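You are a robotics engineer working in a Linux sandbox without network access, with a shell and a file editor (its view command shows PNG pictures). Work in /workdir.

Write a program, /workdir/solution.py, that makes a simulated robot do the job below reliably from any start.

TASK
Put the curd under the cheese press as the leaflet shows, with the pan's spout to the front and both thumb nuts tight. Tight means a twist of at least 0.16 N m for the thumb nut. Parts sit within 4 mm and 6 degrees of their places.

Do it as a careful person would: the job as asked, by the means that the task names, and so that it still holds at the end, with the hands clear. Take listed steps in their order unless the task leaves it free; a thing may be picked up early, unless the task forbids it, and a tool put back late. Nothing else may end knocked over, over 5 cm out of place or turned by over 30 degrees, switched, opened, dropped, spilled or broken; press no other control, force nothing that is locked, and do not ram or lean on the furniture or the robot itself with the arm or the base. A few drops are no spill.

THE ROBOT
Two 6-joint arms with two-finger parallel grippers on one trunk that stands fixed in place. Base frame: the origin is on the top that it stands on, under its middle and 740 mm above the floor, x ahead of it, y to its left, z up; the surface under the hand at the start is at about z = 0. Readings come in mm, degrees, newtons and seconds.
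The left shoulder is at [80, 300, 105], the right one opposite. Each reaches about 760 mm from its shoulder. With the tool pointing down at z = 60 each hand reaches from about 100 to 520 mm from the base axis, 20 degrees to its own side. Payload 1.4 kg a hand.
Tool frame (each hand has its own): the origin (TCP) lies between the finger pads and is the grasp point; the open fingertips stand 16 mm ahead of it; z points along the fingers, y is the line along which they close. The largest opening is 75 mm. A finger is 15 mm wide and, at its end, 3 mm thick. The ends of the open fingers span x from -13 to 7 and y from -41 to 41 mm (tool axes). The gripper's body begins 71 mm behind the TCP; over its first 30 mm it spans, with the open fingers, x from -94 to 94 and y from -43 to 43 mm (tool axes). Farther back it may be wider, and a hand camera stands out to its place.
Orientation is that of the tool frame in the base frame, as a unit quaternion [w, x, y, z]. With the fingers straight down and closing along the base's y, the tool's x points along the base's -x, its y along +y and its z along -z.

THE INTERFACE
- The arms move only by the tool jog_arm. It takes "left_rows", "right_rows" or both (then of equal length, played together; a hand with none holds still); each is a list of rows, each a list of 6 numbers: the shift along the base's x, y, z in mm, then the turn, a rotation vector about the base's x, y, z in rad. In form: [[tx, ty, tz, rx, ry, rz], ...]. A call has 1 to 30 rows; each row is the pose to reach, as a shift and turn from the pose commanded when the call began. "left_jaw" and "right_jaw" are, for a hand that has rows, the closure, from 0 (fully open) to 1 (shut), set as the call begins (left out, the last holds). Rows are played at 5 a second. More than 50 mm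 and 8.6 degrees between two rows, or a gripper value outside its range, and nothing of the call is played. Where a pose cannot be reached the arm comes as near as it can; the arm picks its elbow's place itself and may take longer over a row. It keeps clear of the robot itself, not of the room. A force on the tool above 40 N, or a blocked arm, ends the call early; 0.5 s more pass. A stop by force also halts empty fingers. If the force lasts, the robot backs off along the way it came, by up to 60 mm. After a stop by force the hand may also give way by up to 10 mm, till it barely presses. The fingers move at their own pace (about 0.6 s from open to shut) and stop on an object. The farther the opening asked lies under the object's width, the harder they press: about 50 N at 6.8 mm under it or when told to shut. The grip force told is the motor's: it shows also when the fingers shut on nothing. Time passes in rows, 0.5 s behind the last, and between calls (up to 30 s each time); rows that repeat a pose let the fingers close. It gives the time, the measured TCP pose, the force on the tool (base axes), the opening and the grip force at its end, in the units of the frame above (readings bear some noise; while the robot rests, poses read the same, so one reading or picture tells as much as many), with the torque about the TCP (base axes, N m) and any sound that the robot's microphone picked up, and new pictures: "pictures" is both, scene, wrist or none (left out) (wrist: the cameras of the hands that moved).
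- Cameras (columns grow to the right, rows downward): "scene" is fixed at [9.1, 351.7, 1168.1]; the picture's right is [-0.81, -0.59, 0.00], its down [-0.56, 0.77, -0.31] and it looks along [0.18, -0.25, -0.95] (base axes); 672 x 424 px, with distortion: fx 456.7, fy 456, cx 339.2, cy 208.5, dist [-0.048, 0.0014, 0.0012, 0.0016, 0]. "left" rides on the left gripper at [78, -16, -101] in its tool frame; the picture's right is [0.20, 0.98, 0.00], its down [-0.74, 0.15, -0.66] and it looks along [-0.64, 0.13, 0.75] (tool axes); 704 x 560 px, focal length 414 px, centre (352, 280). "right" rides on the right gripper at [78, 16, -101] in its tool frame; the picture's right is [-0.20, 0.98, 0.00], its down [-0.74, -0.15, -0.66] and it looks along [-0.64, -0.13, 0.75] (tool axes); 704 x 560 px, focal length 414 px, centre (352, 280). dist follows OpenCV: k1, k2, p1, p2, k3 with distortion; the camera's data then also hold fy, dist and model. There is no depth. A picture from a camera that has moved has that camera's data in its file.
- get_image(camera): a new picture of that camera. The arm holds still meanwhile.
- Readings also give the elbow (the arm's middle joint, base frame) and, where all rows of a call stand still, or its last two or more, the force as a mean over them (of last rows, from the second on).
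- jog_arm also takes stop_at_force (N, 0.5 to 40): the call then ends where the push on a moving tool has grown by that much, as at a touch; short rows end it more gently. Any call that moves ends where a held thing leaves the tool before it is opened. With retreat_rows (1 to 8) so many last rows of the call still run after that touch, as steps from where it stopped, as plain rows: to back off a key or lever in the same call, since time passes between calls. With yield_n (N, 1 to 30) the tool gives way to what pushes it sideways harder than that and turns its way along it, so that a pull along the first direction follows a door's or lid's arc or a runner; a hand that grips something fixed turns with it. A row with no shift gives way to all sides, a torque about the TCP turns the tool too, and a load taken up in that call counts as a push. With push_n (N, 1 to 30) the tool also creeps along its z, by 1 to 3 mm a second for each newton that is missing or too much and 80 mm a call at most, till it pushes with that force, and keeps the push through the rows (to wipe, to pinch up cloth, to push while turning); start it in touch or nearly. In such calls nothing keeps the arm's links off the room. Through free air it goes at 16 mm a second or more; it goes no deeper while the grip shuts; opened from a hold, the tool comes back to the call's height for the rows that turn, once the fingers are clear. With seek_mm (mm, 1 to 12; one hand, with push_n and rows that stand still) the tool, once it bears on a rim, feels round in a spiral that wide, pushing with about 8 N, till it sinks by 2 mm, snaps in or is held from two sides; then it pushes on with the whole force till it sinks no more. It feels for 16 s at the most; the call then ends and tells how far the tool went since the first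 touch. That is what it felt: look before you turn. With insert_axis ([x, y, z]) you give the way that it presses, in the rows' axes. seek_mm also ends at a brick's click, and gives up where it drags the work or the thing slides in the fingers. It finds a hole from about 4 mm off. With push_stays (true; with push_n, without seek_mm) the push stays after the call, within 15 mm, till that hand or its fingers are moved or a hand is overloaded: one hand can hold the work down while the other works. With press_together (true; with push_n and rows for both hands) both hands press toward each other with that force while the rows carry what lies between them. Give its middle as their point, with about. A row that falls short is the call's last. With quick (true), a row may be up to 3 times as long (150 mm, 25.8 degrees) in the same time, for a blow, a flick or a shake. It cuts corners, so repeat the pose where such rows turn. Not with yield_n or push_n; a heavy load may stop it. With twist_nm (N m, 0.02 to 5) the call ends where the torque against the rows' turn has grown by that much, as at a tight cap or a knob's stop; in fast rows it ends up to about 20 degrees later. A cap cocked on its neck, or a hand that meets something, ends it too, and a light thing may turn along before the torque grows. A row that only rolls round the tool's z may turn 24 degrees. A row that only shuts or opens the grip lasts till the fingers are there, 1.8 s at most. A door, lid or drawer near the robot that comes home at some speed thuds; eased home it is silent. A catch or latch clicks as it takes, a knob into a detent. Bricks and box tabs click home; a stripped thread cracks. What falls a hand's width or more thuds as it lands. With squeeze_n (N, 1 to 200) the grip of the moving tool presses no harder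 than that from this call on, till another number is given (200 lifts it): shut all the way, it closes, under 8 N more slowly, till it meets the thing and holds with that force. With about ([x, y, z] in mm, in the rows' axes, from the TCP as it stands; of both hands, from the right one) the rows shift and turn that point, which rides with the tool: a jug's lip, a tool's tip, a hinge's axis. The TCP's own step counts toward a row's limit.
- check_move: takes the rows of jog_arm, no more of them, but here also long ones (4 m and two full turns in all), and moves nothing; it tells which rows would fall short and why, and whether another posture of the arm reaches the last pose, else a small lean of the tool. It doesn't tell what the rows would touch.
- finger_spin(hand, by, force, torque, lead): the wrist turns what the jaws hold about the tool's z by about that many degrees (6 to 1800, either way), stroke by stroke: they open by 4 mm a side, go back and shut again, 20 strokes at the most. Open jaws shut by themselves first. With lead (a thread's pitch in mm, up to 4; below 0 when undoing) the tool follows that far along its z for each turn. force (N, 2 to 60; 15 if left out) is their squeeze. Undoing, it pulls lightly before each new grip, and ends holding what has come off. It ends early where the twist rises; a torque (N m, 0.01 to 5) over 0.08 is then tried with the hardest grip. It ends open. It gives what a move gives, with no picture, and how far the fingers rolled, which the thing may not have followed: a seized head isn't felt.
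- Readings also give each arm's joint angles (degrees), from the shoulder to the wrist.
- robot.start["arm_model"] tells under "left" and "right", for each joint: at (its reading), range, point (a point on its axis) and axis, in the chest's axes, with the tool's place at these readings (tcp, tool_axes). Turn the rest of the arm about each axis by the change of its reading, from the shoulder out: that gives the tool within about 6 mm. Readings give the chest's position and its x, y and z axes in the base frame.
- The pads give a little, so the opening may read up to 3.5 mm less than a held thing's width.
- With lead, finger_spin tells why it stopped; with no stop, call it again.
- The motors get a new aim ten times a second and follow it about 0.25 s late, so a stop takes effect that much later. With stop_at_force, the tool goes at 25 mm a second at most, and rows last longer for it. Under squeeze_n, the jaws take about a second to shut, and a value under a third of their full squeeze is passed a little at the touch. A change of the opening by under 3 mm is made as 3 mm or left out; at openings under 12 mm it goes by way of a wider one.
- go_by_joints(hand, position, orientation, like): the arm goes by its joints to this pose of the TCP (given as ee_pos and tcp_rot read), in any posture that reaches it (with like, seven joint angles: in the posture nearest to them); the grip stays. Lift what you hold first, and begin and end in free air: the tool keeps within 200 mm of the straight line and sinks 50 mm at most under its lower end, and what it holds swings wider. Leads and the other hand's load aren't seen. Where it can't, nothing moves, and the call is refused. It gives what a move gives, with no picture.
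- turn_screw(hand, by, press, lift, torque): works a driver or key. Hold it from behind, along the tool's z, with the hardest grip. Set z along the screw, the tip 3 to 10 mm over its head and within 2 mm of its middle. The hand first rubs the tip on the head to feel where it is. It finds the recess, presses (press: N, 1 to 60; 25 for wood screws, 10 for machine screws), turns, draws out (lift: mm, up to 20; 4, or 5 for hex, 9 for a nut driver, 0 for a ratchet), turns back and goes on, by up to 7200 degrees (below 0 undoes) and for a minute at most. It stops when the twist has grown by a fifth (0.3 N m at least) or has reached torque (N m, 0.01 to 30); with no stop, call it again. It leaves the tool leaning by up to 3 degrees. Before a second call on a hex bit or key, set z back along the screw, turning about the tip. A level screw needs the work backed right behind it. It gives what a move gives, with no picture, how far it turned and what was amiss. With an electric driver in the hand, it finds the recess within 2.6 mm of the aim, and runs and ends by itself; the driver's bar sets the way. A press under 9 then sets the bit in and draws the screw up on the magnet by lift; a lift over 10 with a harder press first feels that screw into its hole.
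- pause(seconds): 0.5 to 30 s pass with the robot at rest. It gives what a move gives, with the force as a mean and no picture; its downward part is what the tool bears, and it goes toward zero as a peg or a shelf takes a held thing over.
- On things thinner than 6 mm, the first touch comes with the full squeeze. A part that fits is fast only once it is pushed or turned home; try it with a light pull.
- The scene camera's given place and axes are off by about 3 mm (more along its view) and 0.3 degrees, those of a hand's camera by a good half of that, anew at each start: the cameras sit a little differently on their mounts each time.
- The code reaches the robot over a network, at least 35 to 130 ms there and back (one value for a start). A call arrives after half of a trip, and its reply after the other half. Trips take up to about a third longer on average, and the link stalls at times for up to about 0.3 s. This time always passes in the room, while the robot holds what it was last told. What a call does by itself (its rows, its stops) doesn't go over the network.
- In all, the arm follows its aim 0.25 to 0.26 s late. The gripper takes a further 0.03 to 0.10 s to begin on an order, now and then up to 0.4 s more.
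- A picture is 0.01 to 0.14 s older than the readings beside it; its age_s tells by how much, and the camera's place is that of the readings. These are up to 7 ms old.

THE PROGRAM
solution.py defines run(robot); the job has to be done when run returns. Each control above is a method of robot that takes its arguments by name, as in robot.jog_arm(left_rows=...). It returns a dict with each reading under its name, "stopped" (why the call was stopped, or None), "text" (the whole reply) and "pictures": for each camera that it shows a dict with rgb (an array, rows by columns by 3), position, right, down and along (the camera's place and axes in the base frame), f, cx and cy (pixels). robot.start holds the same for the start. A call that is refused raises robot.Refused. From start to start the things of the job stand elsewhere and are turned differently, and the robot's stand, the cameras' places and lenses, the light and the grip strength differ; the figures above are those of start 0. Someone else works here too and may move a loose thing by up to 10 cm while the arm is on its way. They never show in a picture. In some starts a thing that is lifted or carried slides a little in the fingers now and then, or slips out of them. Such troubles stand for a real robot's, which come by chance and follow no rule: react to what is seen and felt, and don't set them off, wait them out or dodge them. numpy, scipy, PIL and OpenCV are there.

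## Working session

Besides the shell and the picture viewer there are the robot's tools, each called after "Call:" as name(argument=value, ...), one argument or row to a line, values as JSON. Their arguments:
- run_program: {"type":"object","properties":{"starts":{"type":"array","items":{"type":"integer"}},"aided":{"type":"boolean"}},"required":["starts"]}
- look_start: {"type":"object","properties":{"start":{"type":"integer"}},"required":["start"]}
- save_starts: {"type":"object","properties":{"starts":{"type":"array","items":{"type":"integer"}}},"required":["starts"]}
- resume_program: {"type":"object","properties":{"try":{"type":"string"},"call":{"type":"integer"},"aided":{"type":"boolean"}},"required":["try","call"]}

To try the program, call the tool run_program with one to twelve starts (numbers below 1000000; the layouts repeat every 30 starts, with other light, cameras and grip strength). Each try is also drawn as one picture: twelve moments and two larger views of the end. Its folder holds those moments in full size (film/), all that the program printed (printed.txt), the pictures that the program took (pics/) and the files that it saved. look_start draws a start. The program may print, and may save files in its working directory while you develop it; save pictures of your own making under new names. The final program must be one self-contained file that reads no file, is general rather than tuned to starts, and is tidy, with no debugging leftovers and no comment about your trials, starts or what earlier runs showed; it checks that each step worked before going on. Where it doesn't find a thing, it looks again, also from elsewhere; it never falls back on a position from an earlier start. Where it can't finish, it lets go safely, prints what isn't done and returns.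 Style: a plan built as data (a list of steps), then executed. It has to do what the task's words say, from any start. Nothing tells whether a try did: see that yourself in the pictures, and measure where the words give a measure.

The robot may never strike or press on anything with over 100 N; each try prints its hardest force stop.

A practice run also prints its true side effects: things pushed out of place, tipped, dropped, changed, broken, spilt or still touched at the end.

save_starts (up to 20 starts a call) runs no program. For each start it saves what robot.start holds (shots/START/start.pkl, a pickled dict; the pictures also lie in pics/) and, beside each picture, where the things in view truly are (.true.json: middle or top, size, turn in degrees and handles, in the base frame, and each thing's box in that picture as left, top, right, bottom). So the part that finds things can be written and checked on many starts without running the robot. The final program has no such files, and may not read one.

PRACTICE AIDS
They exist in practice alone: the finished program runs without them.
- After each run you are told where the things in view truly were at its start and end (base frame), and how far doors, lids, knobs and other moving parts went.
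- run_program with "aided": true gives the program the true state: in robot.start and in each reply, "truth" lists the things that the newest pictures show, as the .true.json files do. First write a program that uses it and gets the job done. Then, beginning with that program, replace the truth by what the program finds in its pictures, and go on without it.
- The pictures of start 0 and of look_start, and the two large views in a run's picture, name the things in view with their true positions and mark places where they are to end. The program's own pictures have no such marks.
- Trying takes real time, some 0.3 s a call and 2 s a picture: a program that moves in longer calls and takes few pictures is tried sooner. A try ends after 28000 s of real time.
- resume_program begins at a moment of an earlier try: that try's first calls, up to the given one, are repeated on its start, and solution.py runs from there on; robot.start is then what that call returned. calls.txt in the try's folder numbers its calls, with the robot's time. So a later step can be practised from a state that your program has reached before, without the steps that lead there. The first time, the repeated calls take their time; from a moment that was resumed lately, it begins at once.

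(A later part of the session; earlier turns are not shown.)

```bash
cd /workdir/dev; cat src/d_vision.py src/e_find.py
```

```text
# ---------------------------------------------------------------- pictures

# The fingers in the left camera's picture, turned half round: x, y when open, x, y when shut.
FINGER_OUTLINES = np.array([
    [[235, 326, 344, 347], [245, 325, 354, 346], [255, 301, 362, 322], [269, 108, 376, 115], [269, 0, 376, 0],
     [42, 0, 125, 0], [42, 56, 222, 66], [94, 150, 244, 177], [202, 273, 317, 293]],
    [[465, 367, 346, 347], [475, 367, 356, 347], [524, 316, 375, 295], [691, 199, 469, 177], [720, 160, 480, 136],
     [642, 45, 552, 132], [642, 0, 600, 0], [522, 0, 352, 0], [522, 77, 352, 110]]], float)
HAND_PICTURE, HAND_FOCAL = (560, 704), 413.5
CHANNELS = np.array([[1 / 3, 1 / 3, 1 / 3], [1, 0, -1], [-0.5, 1, -0.5]], np.float32)
DIRECTIONS, SPRING_BLUR = 8, 2.2


def free_of_fingers(side, opening):
    rows, columns = HAND_PICTURE
    mask = np.zeros(HAND_PICTURE, np.uint8)
    share = opening / MAX_OPENING
    for finger in FINGER_OUTLINES:
        corners = [columns - 1, rows - 1] - (finger[:, :2] * share + finger[:, 2:] * (1 - share))
        cv2.fillPoly(mask, [corners.round().astype(np.int32)], 1)
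    mask[rows - 125:] = 1
    return cv2.dilate(mask, np.ones((15, 15), np.uint8))[:, ::side] == 0


def disc(size):
    return cv2.getStructuringElement(cv2.MORPH_ELLIPSE, (size, size))


def sample(image, pixels):
    flat = pixels.reshape(-1, 2).astype(np.float32)
    grid = np.vstack([flat, np.zeros((-len(flat) % 1024, 2), np.float32)]).reshape(-1, 1024, 2)
    values = cv2.remap(image, grid, None, cv2.INTER_LINEAR, borderMode=cv2.BORDER_REPLICATE)
    return values.reshape(-1, *image.shape[2:])[:len(flat)].reshape(pixels.shape[:-1] + image.shape[2:])


def look_up(image, pixels, *layer):
    u = (pixels[..., 0] + 0.5).astype(int).clip(0, image.shape[1] - 1)
    v = (pixels[..., 1] + 0.5).astype(int).clip(0, image.shape[0] - 1)
    return image[(v, u, *layer)]


class View:
    """A picture, the camera that took it and the robot's parts that may be in the way."""

    def __init__(self, picture, arm, blockers, q=None):
        self.rgb, self.arm, self.blockers = picture["rgb"], arm, blockers
        self.focal = np.array([picture["f"], picture.get("fy", picture["f"])])
        self.centre = np.array([picture["cx"], picture["cy"]]) - 0.5
        self.distortion = picture.get("dist")
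        self.free = np.zeros(self.rgb.shape[:2], bool)
        self.free[3:-3, 3:-3] = True
        self.fixed = np.c_[picture["right"], picture["down"], picture["along"], picture["position"]]
        self.fixed = twist(untwist(np.vstack([self.fixed, [0, 0, 0, 1]])))
        if arm:
            self.q = arm.q if q is None else q
            self.free &= free_of_fingers(arm.side, arm.opening)

    @property
    def camera(self):
        return self.arm.tool_at(self.q) @ self.arm.lens(self.arm.error) if self.arm else self.fixed

    @cached_property
    def colours(self):
        """Brightness and two colour differences."""
        return cv2.GaussianBlur(self.rgb.astype(np.float32), (0, 0), 0.8) @ CHANNELS.T

    @cached_property
    def level(self):
        return cv2.GaussianBlur(self.colours[..., 0], (0, 0), 6) + 25

    @cached_property
    def busy(self):
        """Bright where the picture is grey and full of fine detail, as on a coil spring."""
        brightness = self.colours[..., 0] + 15
        tint = cv2.GaussianBlur(norm(self.colours[..., 1:], axis=2) / brightness, (0, 0), 1.5)
        gx, gy = (cv2.Sobel(np.log(brightness), cv2.CV_32F, *d) / 8 for d in ((1, 0), (0, 1)))
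        detail = (np.hypot(gx, gy) / 0.055 - 0.36).clip(0, 1) / (1 + (tint / 0.43) ** 4)
        blobs = cv2.morphologyEx(cv2.morphologyEx(detail, cv2.MORPH_CLOSE, disc(5)), cv2.MORPH_OPEN, disc(11))
        return (cv2.GaussianBlur(cv2.erode(blobs, np.ones((3, 3))), (0, 0), 1) * self.level / 2)[..., None]

    def pixels(self, points):
        """Where points, given in the camera's frame, show."""
        p = points[..., :2] / np.maximum(points[..., 2:], 1)
        if self.distortion is not None:
            k1, k2, p1, p2, k3 = self.distortion
            x, y = p[..., 0], p[..., 1]
            r = np.minimum(x * x + y * y, 2)
            gain = 1 + r * (k1 + r * (k2 + r * k3))
            p = np.stack([x * gain + 2 * p1 * x * y + p2 * (r + 2 * x * x),
                          y * gain + 2 * p2 * x * y + p1 * (r + 2 * y * y)], -1)
        return p * self.focal + self.centre

    def project(self, points):
        return self.pixels(moved(inv(self.camera), points))

    def sees(self, points, things):
        """Which points of the base frame are in the picture and not behind anything."""
        eye = self.camera[:3, 3]
        seen = look_up(self.free, self.project(points)) & ~ball_hits(self.blockers, eye, points)
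        for thing in things:
            back = inv(thing.world)
            near = seen & ball_hits(np.r_[thing.world[:3, 3], thing.size][None], eye, points + 4 * (points - eye))
            if near.any():
                seen[near] = ~thing.hides(moved(back, eye[None])[0], moved(back, points[near]))
        return seen

    def edges_of(self, thing, things=(), spacing=3.5):
        """The thing's visible edge points, with their pixels and their normals in the picture."""
        relative = inv(self.camera) @ thing.world
        step = spacing * max(norm(relative[:3, 3]) - thing.size / 2, 80) / self.focal[0]
        points, tangents = thing.outline(inv(relative)[:3, 3], step)
        seen = self.sees(moved(thing.world, points), [t for t in things if t is not thing])
        points, tangents = points[seen], tangents[seen]
        pixels = self.pixels(moved(relative, points))
        along = unit(self.pixels(moved(relative, points + 0.2 * tangents)) - pixels)
        return points, pixels, along[:, ::-1] * [1, -1]

    def crossings(self, thing, pixels, normals, reach):
        """Offsets and strengths of the picture's edges along each normal."""
        offsets = np.arange(-reach - 1, reach + 1.01, 0.5)
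        line = pixels[:, None] + normals[:, None] * offsets[:, None]
        sideways = (normals[:, ::-1] * [1, -1])[:, None]
        image = self.busy if thing.kind == "spring" else self.colours
        profile = sum(sample(image, line + sideways * s) for s in (-1.2, 0, 1.2)) / 3
        slope = norm(profile[:, 2:] - profile[:, :-2], axis=-1) / look_up(self.level, pixels)[:, None]
        a, b, c = slope[:, :-2], slope[:, 1:-1], slope[:, 2:]
        peak = (b >= a) & (b > c) & (b > 0.02) & look_up(self.free, line[:, 2:-2])
        return offsets[2:-2] + 0.25 * (a - c) / np.minimum(a - 2 * b + c, -1e-6), np.where(peak, b, 0)

    @lru_cache(maxsize=6)
    def response(self, tolerance, busy):
        """For each direction, how much of an edge there is within `tolerance` pixels."""
        gx, gy = (np.atleast_3d(cv2.Sobel(self.busy if busy else self.colours, cv2.CV_32F, *d)) / 8
                  for d in ((1, 0), (0, 1)))
        xx, yy, xy = (cv2.GaussianBlur((a * b).sum(2), (0, 0), 0.8) for a, b in ((gx, gx), (gy, gy), (gx, gy)))
        contrast = np.hypot(xx - yy, 2 * xy) + 1e-6
        strength = (np.sqrt(contrast) / self.level / 0.06 - 0.25).clip(0, 1) * self.free
        layers = []
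        for angle in np.arange(DIRECTIONS, dtype=np.float32) * 2 * np.pi / DIRECTIONS:
            agreement = 0.5 + ((xx - yy) * np.cos(angle) / 2 + xy * np.sin(angle)) / contrast
            layers.append(cv2.dilate(strength * cv2.pow(agreement, 6), disc(tolerance + 1)))
        return cv2.GaussianBlur(np.dstack(layers), (0, 0), tolerance / 2).astype(np.float32)

    def match(self, pixels, normals, tolerance, busy):
        """Mean edge response of outlines; the part that is out of sight counts as a poor match."""
        layer = np.round(np.arctan2(normals[..., 1], normals[..., 0]) / np.pi * DIRECTIONS).astype(int)
        values = look_up(self.response(tolerance, busy), pixels, layer % DIRECTIONS)
        return np.where(look_up(self.free, pixels), values, 0.2).mean(-1)


def search(views, things, frame, covariance, around=(), count=5000):
    """The motion of `frame`, within its covariance, that brings the things' outlines onto the most edges."""
    outlines = []
    for view in views:
        edges = [(thing, *view.edges_of(thing, around, 5)) for thing in things]
        points = np.vstack([moved(inv(frame) @ thing.world, points) for thing, points, _, _ in edges])
        keep = RNG.permutation(len(points))[:200 // len(views) + 20]
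        if len(keep) >= 8:
            outlines.append((view, inv(view.camera) @ frame, points[keep], np.vstack([e[3] for e in edges])[keep]))
    if not outlines:
        return np.eye(4)
    root, busy = np.linalg.cholesky(covariance), things[0].kind == "spring"
    slopes = np.vstack([pixel_slopes(*outline) for outline in outlines]) @ root
    draws = RNG.normal(size=(count, 6)) * 1.3
    for tolerance in (8, 4, 2):
        motions = twist(draws @ root.T)
        score = np.mean([view.match(view.pixels(moved(relative @ motions, points)), normals, tolerance, busy)
                         for view, relative, points, normals in outlines], axis=0) - 0.002 * (draws ** 2).sum(1)
        best = draws[np.argsort(-score)[:30]]
        scatter = inv(np.eye(6) * 4 + slopes.T @ slopes / len(slopes) / (0.35 * tolerance) ** 2 * 3)
        draws = np.repeat(best, 70, axis=0) + RNG.multivariate_normal(np.zeros(6), scatter, 2100)
    return twist(root @ best[0])


def pixel_slopes(view, relative, points, normals):
    """How far edge points move along their normals for each way that their thing can move."""
    probes = view.pixels(moved(relative @ twist(np.vstack([np.zeros(6), 1e-5 * np.eye(6)])), points))
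    return ((probes[1:] - probes[0]) * normals).sum(-1).T / 1e-5


def fit(views, loose, known=(), around=(), reaches=(6, 4, 3, 2)):
    """Adjust things and arms so that the things' outlines lie on the pictures' edges.

    `loose` maps each thing or arm that may be adjusted to its covariance and to the pose that it
    is expected at. The `known` things are outlined as well; those `around` only hide others.
    Returns the share of each thing's outline that found an edge, and each adjusted pose's covariance.
    """
    def get(item):
        return item.fix if isinstance(item, Arm) else item.pose

    def put(item, pose):
        setattr(item, "fix" if isinstance(item, Arm) else "pose", pose)

    blocks = {item: slice(6 * k, 6 * k + 6) for k, item in enumerate(loose)}
    things = list(dict.fromkeys([t for t in loose if isinstance(t, Thing)] + list(known)))
    prior = np.zeros((6 * len(loose),) * 2)
    for item, (covariance, _) in loose.items():
        prior[blocks[item], blocks[item]] = inv(covariance)
    for reach in reaches:
        rows = []
        for view in views:
            for thing in things:
                points, pixels, normals = view.edges_of(thing, {*things, *around})
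                if len(points) < 4:
                    continue
                slopes = pixel_slopes(view, inv(view.camera) @ thing.world, points, normals)
                jacobian = np.zeros((len(points), len(prior)))
                if thing in loose:
                    jacobian[:, blocks[thing]] += slopes
                for arm, sign in ((thing.holder, 1), (view.arm, -1)):
                    if arm in loose:
                        tool = arm.tool_at(view.q) if arm is view.arm else arm.tool
                        jacobian[:, blocks[arm]] += sign * slopes @ carry_over(inv(thing.world) @ tool)
                offsets, strengths = view.crossings(thing, pixels, normals, reach)
                blur = SPRING_BLUR if thing.kind == "spring" else 1
                rows.append((jacobian / blur, offsets / blur, strengths, [thing] * len(points)))
        if not rows:
            return {thing: 0.0 for thing in things}, {item: c for item, (c, _) in loose.items()}
        jacobian, offsets, strengths, owners = (np.concatenate(column) for column in zip(*rows))
        drift = np.concatenate([untwist(inv(expected) @ get(item)) for item, (_, expected) in loose.items()])
        x, every = np.zeros(len(prior)), np.arange(len(jacobian))
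        for width in np.linspace(reach / 2 + 0.5, 0.8, 6):
            nearness = 1 / (1 + ((offsets - (jacobian @ x)[:, None]) / width) ** 2)
            merit = (strengths / 0.12).clip(0, 1) * nearness
            pick = merit.argmax(1)
            weight = (merit * nearness)[every, pick]
            information = jacobian.T @ (jacobian * weight[:, None]) * 0.3 + prior
            x = np.linalg.solve(information, jacobian.T @ (weight * offsets[every, pick]) * 0.3 - prior @ drift)
        for item, block in blocks.items():
            put(item, get(item) @ twist(x[block]))
    found = ((abs(offsets - (jacobian @ x)[:, None]) < 1.2) & (strengths > 0.035)).any(1)
    shares = {thing: found[owners == thing].sum() / max((owners == thing).sum(), 25) for thing in things}
    posterior = inv(information)
    return shares, {item: posterior[block, block] for item, block in blocks.items()}


# ---------------------------------------------------------------- finding the things

MAP_STEP = 2.0
MAP_POINTS = np.dstack(np.meshgrid(np.arange(-20, 720, MAP_STEP), np.arange(-670, 670, MAP_STEP), indexing="ij"))
Mark = namedtuple("Mark", "height half colour tolerance yaws")
# How things look from above: the height and half size of their main outline, their colour
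# against the table's (brightness, red over blue, green) and the turns to try, in degrees.
MARKS = {
    "press": Mark(DECK, (72, 125), (0.4, 0.7, 0.07), (0.45, 0.25, 0.1), range(-88, 92, 4)),
    "leaflet": Mark(0, (14, 210), (0.65, 0.12, 0), (0.3, 0.15, 0.07), range(-45, 48, 3)),
    "mould": Mark(MOULD_RIM, (44,), (0.5, 0.25, 0.05), (0.3, 0.2, 0.1), (0,)),
    "bar": Mark(BAR_HEIGHT, (15, 115), (-0.1, 0.8, -0.03), (0.35, 0.25, 0.08), range(-90, 90, 3)),
    "follower": Mark(12, (41,), (0.3, 0.65, 0.06), (0.4, 0.22, 0.08), (0,)),
    "pan": Mark(20, (57, 63), (0.2, 0.04, 0), (0.6, 0.14, 0.06), range(-90, 90, 4)),
    "nut": Mark(NUT_HEIGHT, (15,), (-0.1, 1.15, 0.3), (0.5, 0.45, 0.16), (0,)),
    "spring": Mark(SPRING_HEIGHT / 2, (10,), (0, 0.03, 0), (2, 0.14, 0.07), (0,)),
}


def open_ground(view, things):
    """The pixels that show neither the robot nor any of these things."""
    mask = view.free.astype(np.uint8)
    back = inv(view.camera)
    around = np.array([(np.cos(a), np.sin(a), z) for a in np.arange(0, 6.2, 0.52) for z in (-0.4, 0.4)])
    clouds = [moved(back, ball[None, :3]) + ball[3] * around for ball in view.blockers]
    clouds += [moved(back @ thing.world, solid.fill(30)) for thing in things for solid in thing.solids]
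    for cloud in clouds:
        cloud = cloud[cloud[:, 2] > 20]
        if len(cloud):
            cv2.fillConvexPoly(mask, cv2.convexHull(view.pixels(cloud).astype(np.int32)), 0)
    return cv2.erode(mask, np.ones((7, 7), np.uint8))


def top_view(views, things, mark):
    """Maps of the level plane at the mark's height: cover, colour match and edges, over all views."""
    points = np.dstack([MAP_POINTS, np.full(MAP_POINTS.shape[:2], mark.height)])
    total = np.zeros(points.shape[:2] + (5,), np.float32)
    for view in views:
        local = moved(inv(view.camera), points).astype(np.float32)
        pixels = view.pixels(local).astype(np.float32)
        seen = cv2.remap(open_ground(view, things), pixels, None, cv2.INTER_NEAREST) * (local[..., 2] > 20)
        middle = seen * (abs(MAP_POINTS - [330, 0]) < [280, 560]).all(2) > 0
        if middle.sum() < 300:
            continue
        colours = cv2.remap(np.log(cv2.GaussianBlur(view.rgb, (0, 0), 0.8) + np.float32(12)) @ CHANNELS.T,
                            pixels, None, cv2.INTER_LINEAR)
        colours -= np.median(colours[middle], axis=0)
        hue = np.exp(-(((colours - np.float32(mark.colour)) / np.float32(mark.tolerance)) ** 2).sum(2) / 2)
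        gx, gy = (cv2.Sobel(colours, cv2.CV_32F, *d) / 8 for d in ((0, 1), (1, 0)))
        xx, yy, xy = ((a * b).sum(2) for a, b in ((gx, gx), (gy, gy), (gx, gy)))
        edge = (np.sqrt(xx + yy) / 0.08 - 0.2).clip(0, 1)
        gain = edge / (xx + yy + 1e-9)
        distance = norm(local, axis=2)
        sharpness = (400 / distance).clip(0, 1) ** 2 * (abs(view.camera[2, 3] - mark.height) / distance) ** 3
        weight = cv2.erode(seen, np.ones((3, 3), np.uint8)) * sharpness
        total += np.dstack([np.ones_like(hue), hue, edge, (xx - yy) * gain, 2 * xy * gain]) * weight[..., None]
    total /= total[..., :1] + 0.003
    return cv2.split(cv2.GaussianBlur(total, (0, 0), 0.8))


def candidates(views, things, kind, count=3):
    """The best places for a thing of this kind on the table: (score, pose), the best first."""
    mark = MARKS[kind]
    cover, hue, edge, edge_cos, edge_sin = top_view(views, things, mark)
    size = int((norm(mark.half) + 30) / MAP_STEP)
    grid = np.dstack(np.mgrid[-size:size + 1, -size:size + 1]) * MAP_STEP

    def mean(image, kernel, signs=1.0):
        return cv2.filter2D(image, -1, np.float32(kernel * signs / kernel.sum()), borderType=cv2.BORDER_CONSTANT)

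    best, best_yaw = np.full(hue.shape, -1.0), np.zeros(hue.shape)
    for yaw in np.array(mark.yaws) * DEG:
        local = grid @ turn(2, yaw)[:2, :2]
        if len(mark.half) == 1:
            outside, normal = norm(local, axis=2) - mark.half[0], np.arctan2(grid[..., 1], grid[..., 0])
        else:
            beyond = abs(local) - mark.half
            outside, normal = beyond.max(2), yaw + beyond.argmax(2) * np.pi / 2
        rim, face, ring = np.exp(-(outside / 2) ** 2), outside < -1, (outside > 6) & (outside < 22)
        if kind == "leaflet":
            rim, ring = rim * (local[..., 0] < 0), ring & (local[..., 0] < 0)
        if kind == "spring":
            score = mean(edge * hue, face) - 1.5 * mean(edge + 0.4 * (1 - hue), ring)
        else:
            lines = mean(edge_cos, rim, np.cos(2 * normal)) + mean(edge_sin, rim, np.sin(2 * normal))
            colour = mean(hue, face) - (0 if kind == "pan" else 0.5 * mean(hue, ring))
            score = np.sqrt(colour.clip(0) * (lines + (-0.1 if kind == "pan" else 0.15)).clip(0))
        best_yaw[score > best] = yaw
        best = np.maximum(best, score)
    found = []
    for _ in range(count):
        at = np.unravel_index(best.argmax(), best.shape)
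        pose = upright([*MAP_POINTS[at], 0, best_yaw[at]])
        if kind == "leaflet":
            pose = pose @ shift(82)
        found.append((best[at], pose))
        best[norm(MAP_POINTS - MAP_POINTS[at], axis=2) < 1.5 * max(mark.half) + 10] = -1
    return found


# ---------------------------------------------------------------- calibration

ARM_NOISE = spread(0.45, 0.1)
TCP_DOUBT = 4.0


class Calibration:
    """The press's place and both arms' errors, from the hand cameras' sightings of the press."""

    def __init__(self, arms, press):
        self.arms, self.press, self.sightings = arms, press, {arm: [] for arm in arms}
        self.start = np.r_[state_of(press.pose), ERROR_MEAN, ERROR_MEAN]
        self.spread = np.r_[12, 12, 1, 2.5 * DEG, ERROR_SPREAD, ERROR_SPREAD]
        self.x, self.covariance = np.zeros(len(self.start)), None
        self.update()

    def unpack(self, x):
        values = self.start + x * self.spread
        return upright(values[:4]), dict(zip(self.arms, np.split(values[4:], 2)))

    def misses(self, x, arm, joints, cameras):
        """From the modelled tool to the one that each camera pose, in the press's frame, implies."""
        press, errors = self.unpack(x)
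        return untwist(inv(arm.model(joints, errors[arm])) @ press @ cameras @ inv(arm.lens(errors[arm])))

    def doubt(self, arm, q):
        """Covariance of the tool's pose against the press, at these joint angles."""
        camera = inv(self.press.pose) @ arm.model(q, arm.error) @ arm.lens(arm.error)
        probes = self.x + 1e-4 * np.vstack([0 * self.x, np.eye(len(self.x))])
        misses = np.array([self.misses(x, arm, q, camera) for x in probes])
        slopes = (misses[1:] - misses[0]).T / 1e-4
        return slopes @ self.covariance @ slopes.T + ARM_NOISE

    def sight(self, view, things=()):
        """Measure the press in a picture and learn from it. Returns whether it was seen well."""
        arm, press = view.arm, self.press
        arm.fix = np.eye(4)
        doubt = self.doubt(arm, view.q)
        arm.fix = inv(search([view], [press], arm.tool_at(view.q), doubt, things))
        shares, covariances = fit([view], {arm: (9 * doubt, np.eye(4))}, [press], things)
        camera, arm.fix = inv(press.pose) @ view.camera, np.eye(4)
        if shares[press] < 0.62:
            return False
        self.sightings[arm].append((view.q, camera, inv(np.linalg.cholesky(covariances[arm] + ARM_NOISE))))
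        self.update()
        return True

    def update(self):
        groups = {arm: [np.array(column) for column in zip(*rows)] for arm, rows in self.sightings.items() if rows}

        def residuals(x, trust):
            errors = self.unpack(x)[1]
            terms = [x] + [(arm.model(WORKING_POSTURE, errors[arm]) - arm.chain(WORKING_POSTURE)[4])[:3, 3]
                           / TCP_DOUBT for arm in self.arms]
            for arm, (joints, cameras, whiten) in groups.items():
                rows = np.einsum("nij,nj->ni", whiten, self.misses(x, arm, joints, cameras))
                terms.append((rows / (1 + (rows ** 2).sum(1, keepdims=True) / trust) ** 0.35).ravel())
            return np.concatenate(terms)

        for trust in (1e4, 20):
            result = least_squares(residuals, self.x, args=(trust,), ftol=1e-2, max_nfev=12)
            self.x = result.x
        self.covariance = inv(result.jac.T @ result.jac)
        self.press.pose, errors = self.unpack(self.x)
        for arm in self.arms:
            arm.error = errors[arm]
```

```bash
cd /workdir/dev; cat src/f_cell.py src/g_watch.py
```

```text
# ---------------------------------------------------------------- moving and looking

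ROW_MM, ROW_TURN, MAX_ROWS = 40.0, 7.5 * DEG, 30
TRAVEL_GAP, ARM_GAP = 20.0, 22.0
MAX_TIP, MAX_TRIM = 18 * DEG, np.repeat([12, 2 * DEG], 3)
BOUNDS = np.array([760, 740])
OUT_OF_REACH = "it came as near as it can"
REST = np.array([-35, -20, 85, 84, 55, 100]) * DEG


def joint_line(a, b, step=15.0):
    return np.linspace(a, b, int(joint_distance(a, b) / step) + 2)


def eased(poses, pace):
    """Rows of poses along a path, starting and ending gently, cut into calls."""
    steps = step_between(poses[:-1], poses[1:])
    cost = np.maximum(norm(steps[:, :3], axis=1) / ROW_MM, norm(steps[:, 3:], axis=1) / ROW_TURN) / pace
    along = np.r_[0, np.cumsum(cost + 1e-6)]
    bounds = np.linspace(0, along[-1], int(along[-1] / (MAX_ROWS - 7)) + 2)
    for first, last in zip(bounds, bounds[1:]):
        speeds = np.r_[0.4, np.ones(int(last - first)), 0.6, 0.25, 0.08] if last - first > 0.3 else np.ones(1)
        marks = np.interp(first + (last - first) * np.cumsum(speeds) / speeds.sum(), along, np.arange(len(along)))
        index = np.minimum(marks.astype(int), len(steps) - 1)
        rows = [stepped(poses[i], steps[i] * (mark - i)) for i, mark in zip(index, marks)]
        yield np.array(rows + rows[-1:])


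class Cell:
    """The robot and the things around it: safe moves and pictures."""

    def __init__(self, robot):
        self.robot, self.first_pictures = robot, robot.start["pictures"]
        self.arms = [Arm(hand) for hand in SIDES]
        self.things = []
        for arm in self.arms:
            arm.read(robot.start)
            arm.aim = arm.reading

    def other(self, arm):
        return self.arms[arm is self.arms[0]]

    def call(self, control, **arguments):
        try:
            reply = getattr(self.robot, control)(**arguments)
        except self.robot.Refused as refusal:
            raise Trouble(f"a move was refused: {refusal}") from refusal
        for arm in self.arms:
            arm.read(reply)
        return reply

    def play(self, arm, poses, jaw=None, **options):
        """Play rows of read poses. Returns why the call was stopped, or None."""
        if jaw is not None:
            options[arm.hand + "_jaw"] = float(np.clip(1 - jaw / MAX_OPENING, 0, 1))
            arm.spread_to = jaw or arm.spread_to
        options[arm.hand + "_rows"] = step_between(arm.aim, poses).round(5).tolist()
        reply = self.call("jog_arm", **options)
        stopped = reply["stopped"]
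        if "out of reach" in reply["text"]:
            print("   OOR", [l[-110:] for l in reply["text"].split("\n") if "out of reach" in l], self.robot.n)  #dbg
            stopped = OUT_OF_REACH
            arm.stalls.append((arm.q, 40))
        arm.aim = arm.reading if stopped else poses[-1]
        if arm.load and arm.opening < arm.held_at / 2:
            lost = arm.drop()
            print("   LOST", state_of(lost.pose), reply["text"].split("\n")[0], self.robot.n)  #dbg
            lost.pose = AWAY
            raise Trouble(f"the {lost.kind} has slipped out of the fingers")
        return stopped

    def aims(self, arm, joints):
        if np.any(arm.room(joints) < -5 * DEG):
            raise Trouble(f"the way is out of the {arm.hand} arm's reach")
        return arm.command(limited(joints))

    def follow(self, arm, aims, pace, **options):
        for rows in eased(np.concatenate([arm.aim[None], aims]), pace):
            stopped = self.play(arm, rows, **options)
            if stopped:
                raise Trouble(f"the {arm.hand} arm was stopped: {stopped}")

    def glide(self, arm, pose, pace=0.5, **options):
        """Move the aim straight to where it should bring the tool to a true pose."""
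        self.follow(arm, self.aims(arm, arm.joints_for(pose))[None], pace, **options)

    def settle(self, arm, pose, within=0.7, tries=5):
        """Bring the tool itself to a true pose in free air, trimming the aim against joint friction."""
        self.glide(arm, pose)
        for _ in range(tries):
            miss = step_between(arm.tool, pose)
            if norm(miss * [1, 1, 0.5, 40, 40, 60]) < within:
                break
            arm.trim = (arm.trim + 0.7 * miss).clip(-MAX_TRIM, MAX_TRIM)
            self.glide(arm, pose)

    def jaw(self, arm, opening, **options):
        self.play(arm, np.array([arm.aim] * 4), jaw=opening, **options)

    def look(self, arm=None):
        """A new picture from a hand's camera, or else from the scene camera."""
        name = arm.hand if arm else "scene"
        picture = self.robot.get_image(camera=name)["pictures"][name]
        return View(picture, arm, self.blockers(arm))

    def blockers(self, arm):
        covers = [a.cover() for a in self.arms if a is not arm]
        return np.vstack(covers + [FIXTURE_BALLS, PLATE_BALLS] + (arm.balls(arm.q, arm.opening)[3:] if arm else []))

    def clearance(self, arm, joints, opening=None, skip=(), tips=0):
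        """For each row of joint angles, the least gap between the arm, with its load, and the rest.

        With `tips`, the load is left out and the finger tips count as that much farther away.
        """
        hand, wrist, fore, upper = arm.balls(joints, arm.opening if opening is None else opening)
        hand[:, :TIP_BALLS, 3] -= tips
        if arm.load and not tips:
            points = moved(arm.tool_at(joints) @ arm.load.pose, arm.load.body)
            hand = np.concatenate([hand, np.pad(points, ((0, 0), (0, 0), (0, 1)))], 1)
        outer = np.concatenate([hand, wrist, fore], 1)
        every = np.concatenate([outer, upper], 1)
        mirrored = np.where(hand[..., 1:2] < 0, [1, -1, 1], 1)
        gaps = [(every[..., 2] - every[..., 3]).min(1), (BOUNDS - abs(every[..., :2])).min((1, 2)),
                ball_gap(outer, FIXTURE_BALLS), ball_gap(hand, upper) + 6,
                (PLATE_SPACE.distance(hand[..., :3] * mirrored) - hand[..., 3]).min(1),
                ball_gap(every, self.other(arm).cover()) - ARM_GAP]
        gaps += [(thing.distance(outer[..., :3]) - outer[..., 3]).min(1)
                 for thing in self.things if thing is not arm.load and thing not in skip]
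        return np.min(gaps, axis=0)

    def route(self, arm, goal):
        """Corners of a path of joint angles that keeps clear and tips the load but little."""
        ends = np.array([arm.q, goal])
        end_gaps = self.clearance(arm, ends) - 3

        def lack(joints, gap):
            need = (end_gaps + 0.1 * joint_distance(joints[:, None], ends)).min(1).clip(None, gap)
            lacking = need - self.clearance(arm, joints)
            if arm.load:
                leans = np.arccos((arm.tool_at(joints) @ arm.load.pose)[:, 2, 2].clip(-1, 1))
                lacking = np.maximum(lacking, 100 * (leans - lean_of(arm.load.world) - MAX_TIP))
            return lacking

        if lack(joint_line(*ends), TRAVEL_GAP).max() <= 0:
            return ends
        for scatter, gap in ((0.7, TRAVEL_GAP), (1.3, TRAVEL_GAP), (0.7, 14), (1.3, 14), (2.0, 10), (0.8, 8)):
            nodes = self.waypoints(arm, ends, scatter)
            nodes = np.vstack([ends, nodes[lack(nodes, gap) <= 0]])
            lengths = joint_distance(nodes[:, None], nodes) + 1e-6
            costs = lengths + 30 + lengths ** 2 / 2000
            for _ in range(100):
                totals, before = dijkstra(costs, indices=1, return_predecessors=True)
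                if np.isinf(totals[0]):
                    break
                path = [0]
                while path[-1] != 1:
                    path.append(before[path[-1]])
                lines = [joint_line(nodes[a], nodes[b]) for a, b in zip(path, path[1:])]
                lacks = np.split(lack(np.vstack(lines), gap), np.cumsum([len(line) for line in lines]))
                if np.concatenate(lacks).max() <= 0:
                    return nodes[path]
                for line, lacking in zip(lines, lacks):
                    if lacking.max() > 0:
                        away = joint_distance(nodes, line[lacking.argmax()]) ** 2
                        along = ((away[:, None] - away + lengths ** 2) / (2 * lengths)).clip(0, lengths)
                        passing = away[:, None] - along * (away[:, None] - away + lengths ** 2) / lengths + along ** 2
                        costs[passing < (5 + 1.5 * lacking.max()) ** 2] = np.inf
        raise Trouble(f"no clear way for the {arm.hand} arm")

    @staticmethod
    def waypoints(arm, ends, scatter, count=200):
        """Postures straight away from both ends, and others about the way between them, mostly higher."""
        tools = arm.tool_at(ends)[:, None]
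        exits = [shift(x, 0, z) @ tools for x in (-150, -100, -50, 0, 70, 140) for z in (0, 30, 70, 120) if x or z]
        exits = arm.joints_for(np.concatenate(exits + [tools @ shift(z=-np.array([40, 90]))], 1)).reshape(-1, 6)
        joints = ends[0] + (ends[1] - ends[0]) * RNG.uniform(-0.3, 1.3, (6 * count, 1)).clip(0, 1)
        noise = RNG.normal(size=joints.shape) * scatter * RNG.uniform(0.2, 1, (len(joints), 1))
        if arm.load:
            poses = arm.tool_at(joints) @ arm.load.pose
            places = poses[:, :3, 3] + noise[:, :3] * [80, 80, 60] + [0, 0, 50]
            poses = upright(np.c_[places, np.arctan2(poses[:, 1, 0], poses[:, 0, 0]) + noise[:, 3] * 0.5])
            joints = arm.joints_for(poses @ inv(arm.load.pose))
        else:
            joints = joints + (noise * [20, 15, 15, 20, 15, 25] + [0, -12, 0, 0, 0, 0]) * DEG
        joints = np.vstack([exits, joints])
        joints[:, 3] = joints[:, 3].clip(None, JOINT_RANGE[3, 1] - 3 * DEG)
        return joints[arm.room(joints) > 2 * DEG][:len(exits) + count]

    def travel(self, arm, goal, jaw=None):
        """Go through free air to these joint angles, the slower the less room there is."""
        corners = self.route(arm, limited(goal))
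        arm.fix, arm.trim = np.eye(4), np.zeros(6)
        if not arm.load:
            arm.aim = arm.reading
        for a, b in zip(corners, corners[1:]):
            line = joint_line(a, b)
            pace = np.clip(self.clearance(arm, line).min() / 40, 0.3, 0.7 if arm.load else 1.0)
            self.follow(arm, self.aims(arm, line[1:]), pace, jaw=jaw)

    def park(self, arm):
        if joint_distance(arm.q, REST) > 40:
            self.travel(arm, REST)


# ---------------------------------------------------------------- knowing where things are

RAISED = np.array([0, -10, 75, 75, 90, 0]) * DEG
OVERHEAD = np.array([(swing, -20, 85, 84, 55, 100) for swing in (-105, -77, -49, -20, 8, 37)]) * DEG
SLANTED = np.array([(48, -20, 86, 85, 90, 0), (80, -25, 95, 84, 125, -90)]) * DEG
ELSEWHERE = np.array([-14, 25, -15, -10, 0, 0]) * DEG
LOOSE_KINDS = ("mould", "bar", "follower", "pan", "nut", "nut", "spring", "spring")
GOOD_SCORE, GOOD_SHARE = 0.4, 0.75
ON_TABLE = spread((5, 5, 0.7), (0.3, 0.3, 2.5))
VIEW_DOUBT, MOUNTED_DOUBT = spread(0.8, 0.1), spread((0.6, 0.6, 0.3), 0.25)


def stances(kind):
    """The ways of resting on a spot that look much alike from above."""
    if kind == "spring":
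        return np.array([np.eye(4), *turn(2, np.arange(0, 180, 12) * DEG) @ LYING])
    return turn(2, np.arange(4 if kind == "pan" else 1) * np.pi / 2)


class Watcher(Cell):
    """Finds and measures the things."""

    def __init__(self, robot):
        super().__init__(robot)
        self.press = self.calibration = None

    def sweep(self, postures):
        views = []
        for arm in self.arms:
            self.park(self.other(arm))
            for posture in postures:
                self.travel(arm, posture, jaw=None if arm.load else 0)
                views.append(self.look(arm))
            self.park(arm)
        return views + [self.look()]

    def survey(self):
        """Look the table over from above, calibrate the arms on the press and find every part."""
        for arm in self.arms:
            self.travel(arm, RAISED, jaw=0)
        views = self.sweep(np.vstack([OVERHEAD, SLANTED]))
        score, pose = candidates(views, [], "press")[0]
        if score < 0.3:
            raise Trouble("the press was not found")
        self.press = Thing("press", pose)
        self.calibration = Calibration(self.arms, self.press)
        slab = moved(pose, self.press.solids[0].fill(20))
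        shown = {view: view.sees(slab, []).mean() for view in views if view.arm}
        for view in sorted(shown, key=shown.get, reverse=True):
            if shown[view] > 0.4:
                self.calibration.sight(view)
        if min(map(len, self.calibration.sightings.values())) < 2:
            raise Trouble("the press was not seen well enough")
        self.things = [self.press] + [Thing(kind, AWAY) for kind in ("leaflet",) + LOOSE_KINDS]
        self.locate(self.things[1:], views)

    def rescan(self, postures=OVERHEAD):
        """Find anew whatever is not mounted."""
        if self.things:
            self.locate([t for t in self.things[2:] if not t.place and t.world[2, 3] < DECK - 4], self.sweep(postures))

    def locate(self, things, views):
        """Find these things on the table; those that do not show are AWAY."""
        for thing in things:
            thing.pose = AWAY
        for thing in things:
            for score, pose in candidates(views, [t for t in self.things if t.pose is not AWAY], thing.kind):
                fits = []
                for thing.pose in pose @ stances(thing.kind):
                    loose = {thing: (thing.own_axes(ON_TABLE), thing.pose)}
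                    fits.append((fit([v for v in views if v.arm], loose, [], self.things)[0][thing], thing.pose))
                share, thing.pose = max(fits, key=lambda pair: pair[0])
                if len(fits) > 1: print("      turns", np.array([f[0] for f in fits]))  #dbg
                print("   found", thing.kind, round(float(score), 2), round(share, 2), state_of(thing.pose))  #dbg
                if score > GOOD_SCORE or share > GOOD_SHARE:
                    break
                thing.pose = AWAY

    def loose(self, kind):
        """The parts of a kind that wait to be mounted."""
        for postures in (None, np.vstack([SLANTED, OVERHEAD + ELSEWHERE])):
            if postures is not None:
                self.rescan(postures)
            parts = [t for t in self.things if t.kind == kind and not t.place and t.pose is not AWAY]
            if parts:
                return parts
        raise Trouble(f"the {kind} was not found")

    def measure(self, views, thing, doubt):
        """Refine a thing's pose within a covariance. Returns the share of its outline that was found."""
        expected, doubt = thing.pose, thing.own_axes(doubt)
        thing.pose = expected @ search(views, [thing], thing.world, doubt, self.things)
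        return fit(views, {thing: (doubt, expected)}, [], self.things)[0][thing]

    def measure_at_press(self, views, thing, doubt):
        """The same, with the hands' poses measured against the press and what is mounted on it."""
        fixed = [self.press] + [t for t in self.things if t.place and t is not thing]
        loose = {}
        for view in views:
            view.arm.fix = np.eye(4)
            loose[view.arm] = 3 * self.calibration.doubt(view.arm, view.q) + VIEW_DOUBT, np.eye(4)
            outlined = [t for t in fixed if t.kind != "spring"]
            view.arm.fix = inv(search([view], outlined, view.arm.tool_at(view.q), loose[view.arm][0], self.things))
        fit(views, loose, fixed, self.things, (4, 3))
        loose.update({t: (MOUNTED_DOUBT, t.pose) for t in fixed[1:]})
        loose[thing] = doubt, thing.pose
        thing.pose = thing.pose @ search(views, [thing], thing.world, doubt, self.things)
        return fit(views, loose, [self.press], self.things, (4, 3, 2))[0]

    def viewpoint(self, arm, thing, points, keep_out=None, across=None, distance=(150, 340)):
        """Joint angles from which the arm's camera sees these points of a thing well."""
        count, centre = 30000, points.mean(0)
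        azimuth, roll = RNG.uniform(-np.pi, np.pi, (2, count))
        dip, away = RNG.uniform(12, 70, count) * DEG, RNG.uniform(*distance, count)
        cameras = (shift(*centre) @ turn(2, azimuth) @ turn(1, np.pi / 2 + dip) @ shift(z=-away)
                   @ turn(2, roll) @ turn(0, RNG.uniform(-22, -6, count) * DEG)
                   @ turn(1, RNG.uniform(-18, 18, count) * DEG))
        joints = arm.joints_for(cameras @ inv(arm.lens(arm.error)))
        merit = -away / 400 - joint_distance(joints, arm.q) / 6000 - abs(dip - 35 * DEG) / 3
        if across is not None:
            merit += 0.7 * norm(np.cross(unit(centre - cameras[:, :3, 3]), across)[:, 2:], axis=1)
        reached = np.flatnonzero(arm.room(joints) > 4 * DEG)
        order = []
        for batch in np.array_split(reached[np.argsort(-merit[reached])], len(reached) // 150 + 1):
            if len(batch) and len(order) < 60:
                clear = self.clearance(arm, joints[batch]) > TRAVEL_GAP + 5
                if keep_out is not None:
                    clear &= ball_gap(np.concatenate(arm.balls(joints[batch], 0), 1), keep_out) > 2 * TRAVEL_GAP + ARM_GAP
                order += list(batch[clear])
        order = order[:80]
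        if not order:
            return None
        picture, blockers = self.first_pictures[arm.hand], self.blockers(arm)
        rest = [t for t in self.things if t is not thing]
        shown = [View(picture, arm, blockers, joints[k]).sees(points, rest).mean() for k in order]
        return joints[order[np.argmax(merit[order] + 2 * np.array(shown))]]
```

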